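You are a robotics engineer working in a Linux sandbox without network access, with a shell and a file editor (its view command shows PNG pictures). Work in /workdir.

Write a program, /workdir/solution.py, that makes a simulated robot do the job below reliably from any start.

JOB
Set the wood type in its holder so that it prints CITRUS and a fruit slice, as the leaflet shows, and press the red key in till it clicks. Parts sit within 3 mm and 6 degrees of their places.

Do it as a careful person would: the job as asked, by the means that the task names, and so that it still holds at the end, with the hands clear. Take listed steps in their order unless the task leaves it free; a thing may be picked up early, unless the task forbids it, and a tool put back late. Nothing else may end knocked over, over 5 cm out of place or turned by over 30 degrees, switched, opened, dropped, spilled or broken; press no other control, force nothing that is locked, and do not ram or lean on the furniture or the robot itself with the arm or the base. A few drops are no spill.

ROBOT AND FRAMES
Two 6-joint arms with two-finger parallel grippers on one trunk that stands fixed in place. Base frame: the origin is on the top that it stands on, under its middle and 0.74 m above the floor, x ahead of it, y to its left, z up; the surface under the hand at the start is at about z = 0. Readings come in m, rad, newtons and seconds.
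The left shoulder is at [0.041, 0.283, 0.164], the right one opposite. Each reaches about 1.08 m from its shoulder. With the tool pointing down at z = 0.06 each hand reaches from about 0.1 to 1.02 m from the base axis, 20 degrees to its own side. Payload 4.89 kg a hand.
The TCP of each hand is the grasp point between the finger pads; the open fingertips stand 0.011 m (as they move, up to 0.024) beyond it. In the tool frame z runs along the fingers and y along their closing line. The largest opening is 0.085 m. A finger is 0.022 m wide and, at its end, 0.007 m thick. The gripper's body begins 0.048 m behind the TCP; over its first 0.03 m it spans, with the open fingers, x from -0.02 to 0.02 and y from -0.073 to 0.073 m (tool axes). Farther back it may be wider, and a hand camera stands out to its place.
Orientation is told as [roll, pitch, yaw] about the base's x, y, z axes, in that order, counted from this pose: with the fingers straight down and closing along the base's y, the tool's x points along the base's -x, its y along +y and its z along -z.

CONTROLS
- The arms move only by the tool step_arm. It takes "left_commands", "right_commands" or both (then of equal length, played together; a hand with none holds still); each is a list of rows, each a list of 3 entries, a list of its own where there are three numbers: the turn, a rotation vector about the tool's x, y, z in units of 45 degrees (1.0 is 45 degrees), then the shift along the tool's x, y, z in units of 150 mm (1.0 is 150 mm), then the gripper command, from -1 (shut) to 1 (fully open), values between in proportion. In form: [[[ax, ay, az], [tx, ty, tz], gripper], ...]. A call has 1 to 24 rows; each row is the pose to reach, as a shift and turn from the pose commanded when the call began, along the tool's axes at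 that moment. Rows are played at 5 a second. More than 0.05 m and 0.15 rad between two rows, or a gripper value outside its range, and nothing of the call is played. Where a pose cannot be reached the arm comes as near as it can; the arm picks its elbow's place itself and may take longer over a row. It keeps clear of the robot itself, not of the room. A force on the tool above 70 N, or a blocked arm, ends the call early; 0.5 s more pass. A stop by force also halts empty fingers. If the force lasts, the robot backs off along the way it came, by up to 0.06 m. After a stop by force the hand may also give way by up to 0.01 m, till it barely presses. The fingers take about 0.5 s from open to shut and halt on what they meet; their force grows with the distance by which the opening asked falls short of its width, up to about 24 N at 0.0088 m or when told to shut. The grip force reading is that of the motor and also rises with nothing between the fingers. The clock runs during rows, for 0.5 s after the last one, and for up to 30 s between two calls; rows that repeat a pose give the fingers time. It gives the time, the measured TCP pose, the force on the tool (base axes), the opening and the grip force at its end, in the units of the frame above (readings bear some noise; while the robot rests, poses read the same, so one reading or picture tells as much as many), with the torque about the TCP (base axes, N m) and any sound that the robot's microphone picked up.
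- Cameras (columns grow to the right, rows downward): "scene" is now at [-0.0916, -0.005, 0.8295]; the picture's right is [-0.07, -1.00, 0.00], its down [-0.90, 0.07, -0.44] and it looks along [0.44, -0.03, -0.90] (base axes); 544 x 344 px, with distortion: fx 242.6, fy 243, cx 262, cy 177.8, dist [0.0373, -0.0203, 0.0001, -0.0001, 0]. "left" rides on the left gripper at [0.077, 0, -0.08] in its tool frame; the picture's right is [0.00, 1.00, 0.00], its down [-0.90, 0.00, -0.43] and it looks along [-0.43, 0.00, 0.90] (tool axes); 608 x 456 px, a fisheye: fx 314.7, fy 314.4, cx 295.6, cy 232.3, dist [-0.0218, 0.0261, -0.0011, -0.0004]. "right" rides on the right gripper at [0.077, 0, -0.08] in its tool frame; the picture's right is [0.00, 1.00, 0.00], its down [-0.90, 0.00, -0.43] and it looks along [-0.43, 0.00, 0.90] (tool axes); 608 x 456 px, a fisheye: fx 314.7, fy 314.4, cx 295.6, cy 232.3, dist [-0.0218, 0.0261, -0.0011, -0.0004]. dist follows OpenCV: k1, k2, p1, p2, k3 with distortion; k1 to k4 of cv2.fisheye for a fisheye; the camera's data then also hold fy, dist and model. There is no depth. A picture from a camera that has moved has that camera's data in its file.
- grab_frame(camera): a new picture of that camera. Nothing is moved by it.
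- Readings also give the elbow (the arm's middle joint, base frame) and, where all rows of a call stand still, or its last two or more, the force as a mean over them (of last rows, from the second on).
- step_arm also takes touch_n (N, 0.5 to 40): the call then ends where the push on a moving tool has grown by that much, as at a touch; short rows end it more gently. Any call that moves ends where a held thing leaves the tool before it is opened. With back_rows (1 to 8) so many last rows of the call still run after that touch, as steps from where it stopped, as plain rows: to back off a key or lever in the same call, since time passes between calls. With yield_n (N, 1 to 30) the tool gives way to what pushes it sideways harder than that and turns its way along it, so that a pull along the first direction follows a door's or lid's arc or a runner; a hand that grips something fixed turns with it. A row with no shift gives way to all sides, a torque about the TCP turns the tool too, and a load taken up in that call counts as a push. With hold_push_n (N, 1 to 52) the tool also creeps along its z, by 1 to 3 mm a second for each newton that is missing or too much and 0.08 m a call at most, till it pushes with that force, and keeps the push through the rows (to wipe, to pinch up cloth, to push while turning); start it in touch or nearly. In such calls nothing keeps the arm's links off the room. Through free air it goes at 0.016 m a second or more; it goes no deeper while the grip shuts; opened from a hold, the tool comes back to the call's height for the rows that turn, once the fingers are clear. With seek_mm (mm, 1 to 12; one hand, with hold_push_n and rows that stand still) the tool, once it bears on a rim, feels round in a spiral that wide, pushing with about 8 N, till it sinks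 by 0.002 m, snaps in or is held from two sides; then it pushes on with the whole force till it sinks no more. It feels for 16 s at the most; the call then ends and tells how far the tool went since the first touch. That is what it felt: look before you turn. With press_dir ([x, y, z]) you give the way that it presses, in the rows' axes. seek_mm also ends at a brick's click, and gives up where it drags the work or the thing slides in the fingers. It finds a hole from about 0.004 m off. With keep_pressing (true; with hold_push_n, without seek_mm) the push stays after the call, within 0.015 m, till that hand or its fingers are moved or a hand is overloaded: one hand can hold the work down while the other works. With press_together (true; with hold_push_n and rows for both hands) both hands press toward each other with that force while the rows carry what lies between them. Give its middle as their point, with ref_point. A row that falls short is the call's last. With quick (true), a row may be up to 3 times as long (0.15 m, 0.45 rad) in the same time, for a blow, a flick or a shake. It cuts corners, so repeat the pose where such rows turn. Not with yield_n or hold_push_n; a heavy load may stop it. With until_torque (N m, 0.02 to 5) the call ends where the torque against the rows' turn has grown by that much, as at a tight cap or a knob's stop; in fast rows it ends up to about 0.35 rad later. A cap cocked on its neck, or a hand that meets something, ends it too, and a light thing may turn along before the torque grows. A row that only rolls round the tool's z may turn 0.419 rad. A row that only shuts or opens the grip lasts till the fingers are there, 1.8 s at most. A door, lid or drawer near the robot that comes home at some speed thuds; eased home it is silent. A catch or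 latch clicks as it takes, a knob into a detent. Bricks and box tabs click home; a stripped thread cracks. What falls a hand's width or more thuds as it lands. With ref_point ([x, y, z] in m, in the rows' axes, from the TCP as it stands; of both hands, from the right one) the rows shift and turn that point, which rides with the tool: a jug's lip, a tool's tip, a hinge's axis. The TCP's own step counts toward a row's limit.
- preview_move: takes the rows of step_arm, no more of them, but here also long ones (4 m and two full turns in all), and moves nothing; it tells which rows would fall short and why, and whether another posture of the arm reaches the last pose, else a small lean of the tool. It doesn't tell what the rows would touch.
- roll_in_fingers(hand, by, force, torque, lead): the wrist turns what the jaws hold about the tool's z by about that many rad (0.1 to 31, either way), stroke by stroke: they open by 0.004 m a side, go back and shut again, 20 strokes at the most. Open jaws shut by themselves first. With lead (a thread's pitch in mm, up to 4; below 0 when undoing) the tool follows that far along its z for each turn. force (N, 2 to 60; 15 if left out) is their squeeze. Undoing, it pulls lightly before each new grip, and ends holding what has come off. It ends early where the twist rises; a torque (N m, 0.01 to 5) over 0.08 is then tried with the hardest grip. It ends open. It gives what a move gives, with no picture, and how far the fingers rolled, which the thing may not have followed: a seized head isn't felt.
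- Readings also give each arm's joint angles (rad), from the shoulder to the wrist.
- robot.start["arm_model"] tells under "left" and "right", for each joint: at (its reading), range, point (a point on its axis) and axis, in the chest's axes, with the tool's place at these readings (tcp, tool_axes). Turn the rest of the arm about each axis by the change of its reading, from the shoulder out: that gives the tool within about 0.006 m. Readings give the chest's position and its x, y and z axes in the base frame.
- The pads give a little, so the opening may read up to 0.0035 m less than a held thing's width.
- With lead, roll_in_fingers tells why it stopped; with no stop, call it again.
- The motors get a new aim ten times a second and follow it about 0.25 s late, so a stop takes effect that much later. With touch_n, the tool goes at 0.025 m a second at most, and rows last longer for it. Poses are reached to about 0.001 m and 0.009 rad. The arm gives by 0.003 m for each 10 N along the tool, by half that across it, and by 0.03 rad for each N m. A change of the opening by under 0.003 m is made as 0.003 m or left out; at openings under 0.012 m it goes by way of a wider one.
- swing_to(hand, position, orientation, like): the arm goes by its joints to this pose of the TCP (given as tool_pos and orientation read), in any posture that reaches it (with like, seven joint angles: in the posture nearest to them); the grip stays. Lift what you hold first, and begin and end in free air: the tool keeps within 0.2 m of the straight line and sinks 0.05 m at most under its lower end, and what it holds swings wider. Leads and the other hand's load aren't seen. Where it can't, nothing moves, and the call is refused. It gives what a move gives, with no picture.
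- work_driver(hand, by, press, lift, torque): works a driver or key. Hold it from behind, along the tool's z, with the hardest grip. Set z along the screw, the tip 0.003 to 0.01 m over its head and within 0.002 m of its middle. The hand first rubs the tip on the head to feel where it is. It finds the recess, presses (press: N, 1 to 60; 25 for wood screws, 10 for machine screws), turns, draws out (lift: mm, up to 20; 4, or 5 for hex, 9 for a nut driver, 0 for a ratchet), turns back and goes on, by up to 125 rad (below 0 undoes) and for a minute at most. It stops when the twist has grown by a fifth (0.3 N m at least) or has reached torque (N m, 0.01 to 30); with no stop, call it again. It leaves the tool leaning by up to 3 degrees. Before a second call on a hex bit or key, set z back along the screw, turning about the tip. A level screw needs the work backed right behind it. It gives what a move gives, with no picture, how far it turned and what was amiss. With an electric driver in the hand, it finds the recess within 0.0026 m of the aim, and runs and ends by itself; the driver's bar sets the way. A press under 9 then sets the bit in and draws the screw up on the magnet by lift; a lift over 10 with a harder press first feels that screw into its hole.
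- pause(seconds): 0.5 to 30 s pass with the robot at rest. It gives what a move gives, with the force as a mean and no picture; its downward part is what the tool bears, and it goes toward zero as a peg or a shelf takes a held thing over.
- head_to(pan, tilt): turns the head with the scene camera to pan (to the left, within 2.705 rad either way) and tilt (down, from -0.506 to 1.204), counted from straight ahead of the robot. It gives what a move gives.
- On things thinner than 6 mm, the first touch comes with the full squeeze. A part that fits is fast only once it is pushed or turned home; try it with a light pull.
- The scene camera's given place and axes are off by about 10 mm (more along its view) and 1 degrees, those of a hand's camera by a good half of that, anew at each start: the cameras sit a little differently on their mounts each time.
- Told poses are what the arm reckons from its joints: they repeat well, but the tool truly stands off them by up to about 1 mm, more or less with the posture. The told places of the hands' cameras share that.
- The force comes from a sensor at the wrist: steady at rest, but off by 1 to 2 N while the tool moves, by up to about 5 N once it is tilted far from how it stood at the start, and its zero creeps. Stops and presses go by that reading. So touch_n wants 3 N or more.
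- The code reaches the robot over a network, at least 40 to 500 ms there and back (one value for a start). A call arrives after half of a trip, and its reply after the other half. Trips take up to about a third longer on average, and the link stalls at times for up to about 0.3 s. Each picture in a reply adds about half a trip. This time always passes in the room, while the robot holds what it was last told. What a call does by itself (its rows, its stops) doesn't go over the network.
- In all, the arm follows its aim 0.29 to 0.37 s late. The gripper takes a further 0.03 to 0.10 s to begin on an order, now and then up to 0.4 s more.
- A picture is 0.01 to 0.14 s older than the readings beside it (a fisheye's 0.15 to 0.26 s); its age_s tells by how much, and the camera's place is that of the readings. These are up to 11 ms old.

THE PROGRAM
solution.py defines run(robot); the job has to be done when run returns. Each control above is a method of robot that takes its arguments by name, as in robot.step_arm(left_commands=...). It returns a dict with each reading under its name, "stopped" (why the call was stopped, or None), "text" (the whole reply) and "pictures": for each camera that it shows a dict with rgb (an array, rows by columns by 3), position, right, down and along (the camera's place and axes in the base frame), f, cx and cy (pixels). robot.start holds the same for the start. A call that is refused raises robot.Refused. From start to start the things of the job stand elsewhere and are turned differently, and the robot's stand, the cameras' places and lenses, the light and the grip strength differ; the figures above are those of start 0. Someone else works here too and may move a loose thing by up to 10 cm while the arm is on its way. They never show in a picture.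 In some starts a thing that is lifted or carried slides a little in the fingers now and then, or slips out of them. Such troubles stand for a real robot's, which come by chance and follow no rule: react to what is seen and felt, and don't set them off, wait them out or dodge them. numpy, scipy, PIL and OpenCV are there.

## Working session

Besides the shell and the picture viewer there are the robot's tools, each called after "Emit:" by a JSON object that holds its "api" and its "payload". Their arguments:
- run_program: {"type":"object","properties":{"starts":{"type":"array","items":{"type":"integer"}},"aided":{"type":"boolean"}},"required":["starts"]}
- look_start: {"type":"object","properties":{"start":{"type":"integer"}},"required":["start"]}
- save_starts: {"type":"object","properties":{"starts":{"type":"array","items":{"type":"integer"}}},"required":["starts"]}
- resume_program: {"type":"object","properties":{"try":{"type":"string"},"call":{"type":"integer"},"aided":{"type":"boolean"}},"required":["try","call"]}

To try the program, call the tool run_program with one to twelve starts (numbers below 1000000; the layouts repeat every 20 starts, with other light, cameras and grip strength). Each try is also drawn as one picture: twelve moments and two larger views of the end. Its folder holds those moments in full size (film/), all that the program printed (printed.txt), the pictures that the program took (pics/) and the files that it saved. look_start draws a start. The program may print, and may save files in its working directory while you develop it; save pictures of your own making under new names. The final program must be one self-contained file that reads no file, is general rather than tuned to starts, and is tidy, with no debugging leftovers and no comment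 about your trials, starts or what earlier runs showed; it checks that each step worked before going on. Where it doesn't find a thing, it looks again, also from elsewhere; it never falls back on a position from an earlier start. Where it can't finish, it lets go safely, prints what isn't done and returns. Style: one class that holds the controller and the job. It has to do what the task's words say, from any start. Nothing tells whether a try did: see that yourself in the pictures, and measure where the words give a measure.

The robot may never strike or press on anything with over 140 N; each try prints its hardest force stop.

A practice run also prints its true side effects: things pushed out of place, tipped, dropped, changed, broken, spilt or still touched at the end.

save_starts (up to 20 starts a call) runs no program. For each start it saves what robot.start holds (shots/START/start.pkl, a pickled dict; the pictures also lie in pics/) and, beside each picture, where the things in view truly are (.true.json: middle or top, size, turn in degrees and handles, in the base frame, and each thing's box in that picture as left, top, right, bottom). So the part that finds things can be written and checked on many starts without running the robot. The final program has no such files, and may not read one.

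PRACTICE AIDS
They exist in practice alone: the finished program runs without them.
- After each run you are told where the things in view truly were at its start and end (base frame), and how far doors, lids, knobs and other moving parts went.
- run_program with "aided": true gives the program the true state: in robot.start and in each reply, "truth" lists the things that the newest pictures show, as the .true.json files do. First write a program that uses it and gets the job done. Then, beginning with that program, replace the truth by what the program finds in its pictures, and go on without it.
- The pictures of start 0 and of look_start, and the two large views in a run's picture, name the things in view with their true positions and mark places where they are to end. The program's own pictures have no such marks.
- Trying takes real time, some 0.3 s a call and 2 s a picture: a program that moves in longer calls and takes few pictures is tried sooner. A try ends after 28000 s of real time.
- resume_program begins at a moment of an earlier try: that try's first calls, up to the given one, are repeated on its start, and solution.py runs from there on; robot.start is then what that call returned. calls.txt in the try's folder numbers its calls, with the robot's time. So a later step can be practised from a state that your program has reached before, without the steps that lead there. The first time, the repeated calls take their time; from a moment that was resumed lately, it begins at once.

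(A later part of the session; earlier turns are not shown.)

```bash
cd /workdir && for d in runs/036_start*; do echo "== $d"; cat $d/printed.txt | tail -8; done
```

```text
== runs/036_start86
Done: all blocks are seen in place, and the key has clicked.
== runs/036_start87
The U slipped out of the fingers.
The key slipped out of the fingers.
Done: all blocks are seen in place, and the key has clicked.
== runs/036_start88
Done: all blocks are seen in place, and the key has clicked.
== runs/036_start89
Done: all blocks are seen in place, and the key has clicked.
== runs/036_start90
Done: all blocks are seen in place, and the key has clicked.
== runs/036_start91
Done: all blocks are seen in place, and the key has clicked.
== runs/036_start92
The S slipped out of the fingers.
Done: all blocks are seen in place, and the key has clicked.
== runs/036_start93
Done: all blocks are seen in place, and the key has clicked.
== runs/036_start94
Done: all blocks are seen in place, and the key has clicked.
== runs/036_start95
Done: all blocks are seen in place, and the key has clicked.
== runs/036_start96
Done: all blocks are seen in place, and the key has clicked.
== runs/036_start97
The S slipped out of the fingers.
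Done: all blocks are seen in place, and the key has clicked.
```

View /workdir/runs/036_start87/film.png

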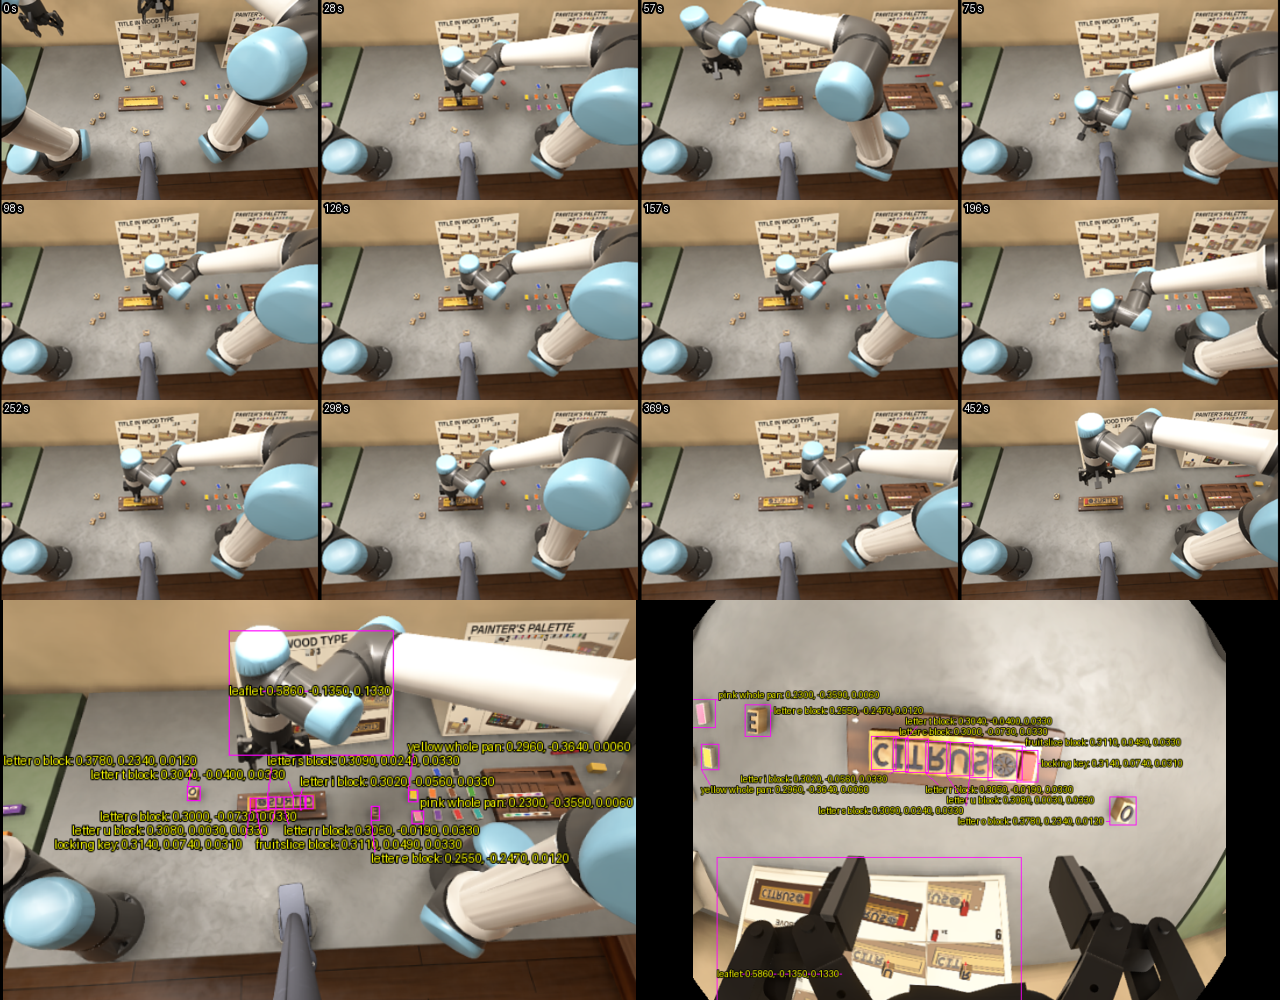

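```bash
cd /workdir && cmp solution.py runs/036_start87/solution.py && echo "solution.py is what ran in 036"; grep -nE "#" solution.py | head -40; grep -niE "start [0-9]|trial|earlier run|debug|TODO" solution.py; tail -12 solution.py
```

```text
solution.py is what ran in 036
13:# A part's axes: x along the row, y toward the head of its letter, z toward its face.
19:# The holder: half length, half width and height of each outline. Its x points to the robot's right.
51:# ---------------------------------------------------------------- shapes
147:# ---------------------------------------------------------------- pictures
220:# ---------------------------------------------------------------- fitting edges
221:# An edge is (channel, points, tangents, falls), in the body's axes; the channel drops toward falls.
356:# ---------------------------------------------------------------- the holder
412:# ---------------------------------------------------------------- recognising parts
455:    # Wood in glare shows by its brightness, and wood in front of paper by its colour alone.
595:# ---------------------------------------------------------------- the hand
596:# A pose is [x, y, z, roll, pitch, yaw] of the TCP.
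667:# ---------------------------------------------------------------- the job
697:    # ------------------------------------------------------------ moving
815:    # ------------------------------------------------------------ looking
970:    # ------------------------------------------------------------ planning
1104:    # ------------------------------------------------------------ handling
1263:            # The key meets its catch only beside the left wall, and only right side up.
581:            trials = [nudged(part, random.normal(size=3) * 3 * MM * spread, random.normal(size=3) * 0.25 * spread)
583:            part = max([part] + trials, key=lambda part: worth(part, soft))
        self.set_aside()
        self.move(np.r_[self.aim[:2], max(self.aim[2], 0.22), self.aim[3:]])


def run(robot):
    job = TypeSetter(robot)
    try:
        job.work()
        print('Done: all blocks are seen in place, and the key has clicked.')
    except (RuntimeError, robot.Refused) as trouble:
        print(f'Not done: {trouble}. Still to set: {", ".join(ROW[len(job.placed):]) or "nothing"}.')
    job.finish()
```

```bash
cd /workdir && ls runs/036_start87/film runs/036_start87/pics | tail -40; ls start0/pics; ls *.png 2>/dev/null | grep -i leaf
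```

```text
161_right.json
161_right.png
165_right.json
165_right.png
182_right.json
182_right.png
185_right.json
185_right.png
195_right.json
195_right.png
198_right.json
198_right.png
214_right.json
214_right.png
217_right.json
217_right.png
235_right.json
235_right.png
238_right.json
238_right.png
242_right.json
242_right.png
247_right.json
247_right.png
256_right.json
256_right.png
258_right.json
258_right.png
260_right.json
260_right.png
262_right.json
262_right.png
264_right.json
264_right.png
268_right.json
268_right.png
271_right.json
271_right.png
296_right.json
296_right.png
000_left.json
000_left.png
000_right.json
000_right.png
000_scene.json
000_scene.png
```

```bash
cd /workdir && python -c "
import cv2, numpy as np
a=cv2.imread('runs/036_start87/pics/296_right.png')
a=cv2.rotate(a,cv2.ROTATE_180)
cv2.imwrite('/tmp/final87.png',cv2.resize(a,None,fx=2.5,fy=2.5,interpolation=cv2.INTER_CUBIC))
"
```

```text
(no output)
```

View /tmp/final87.png

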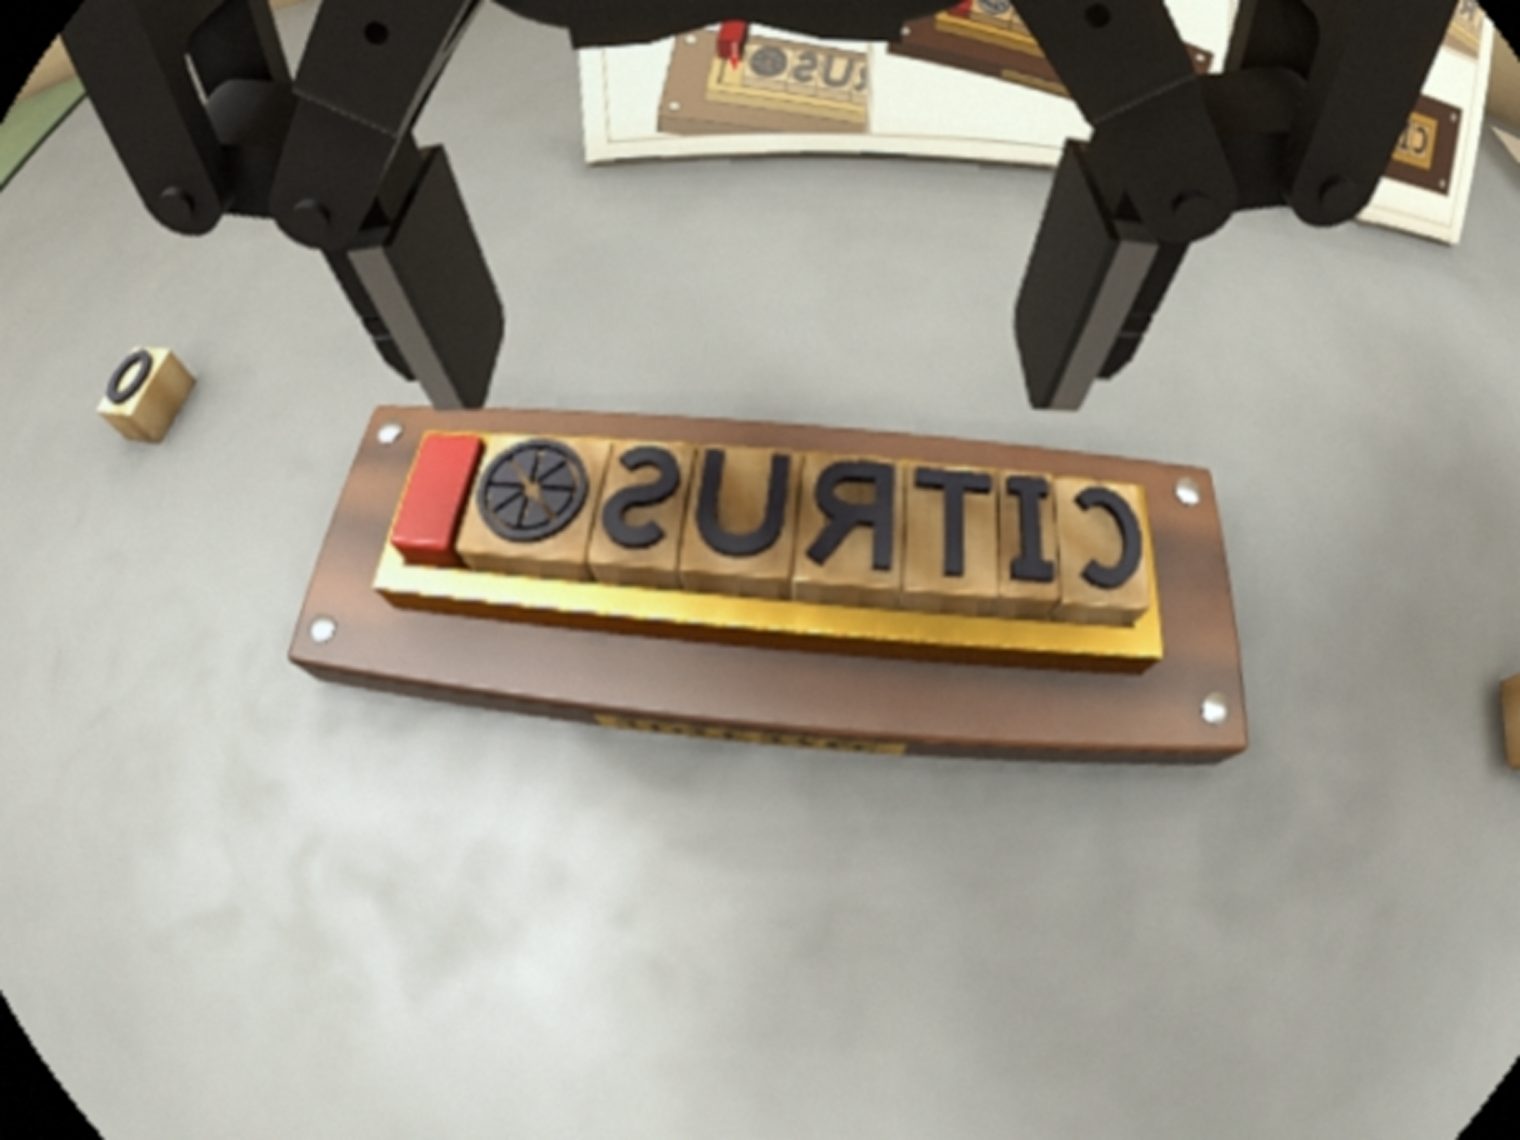

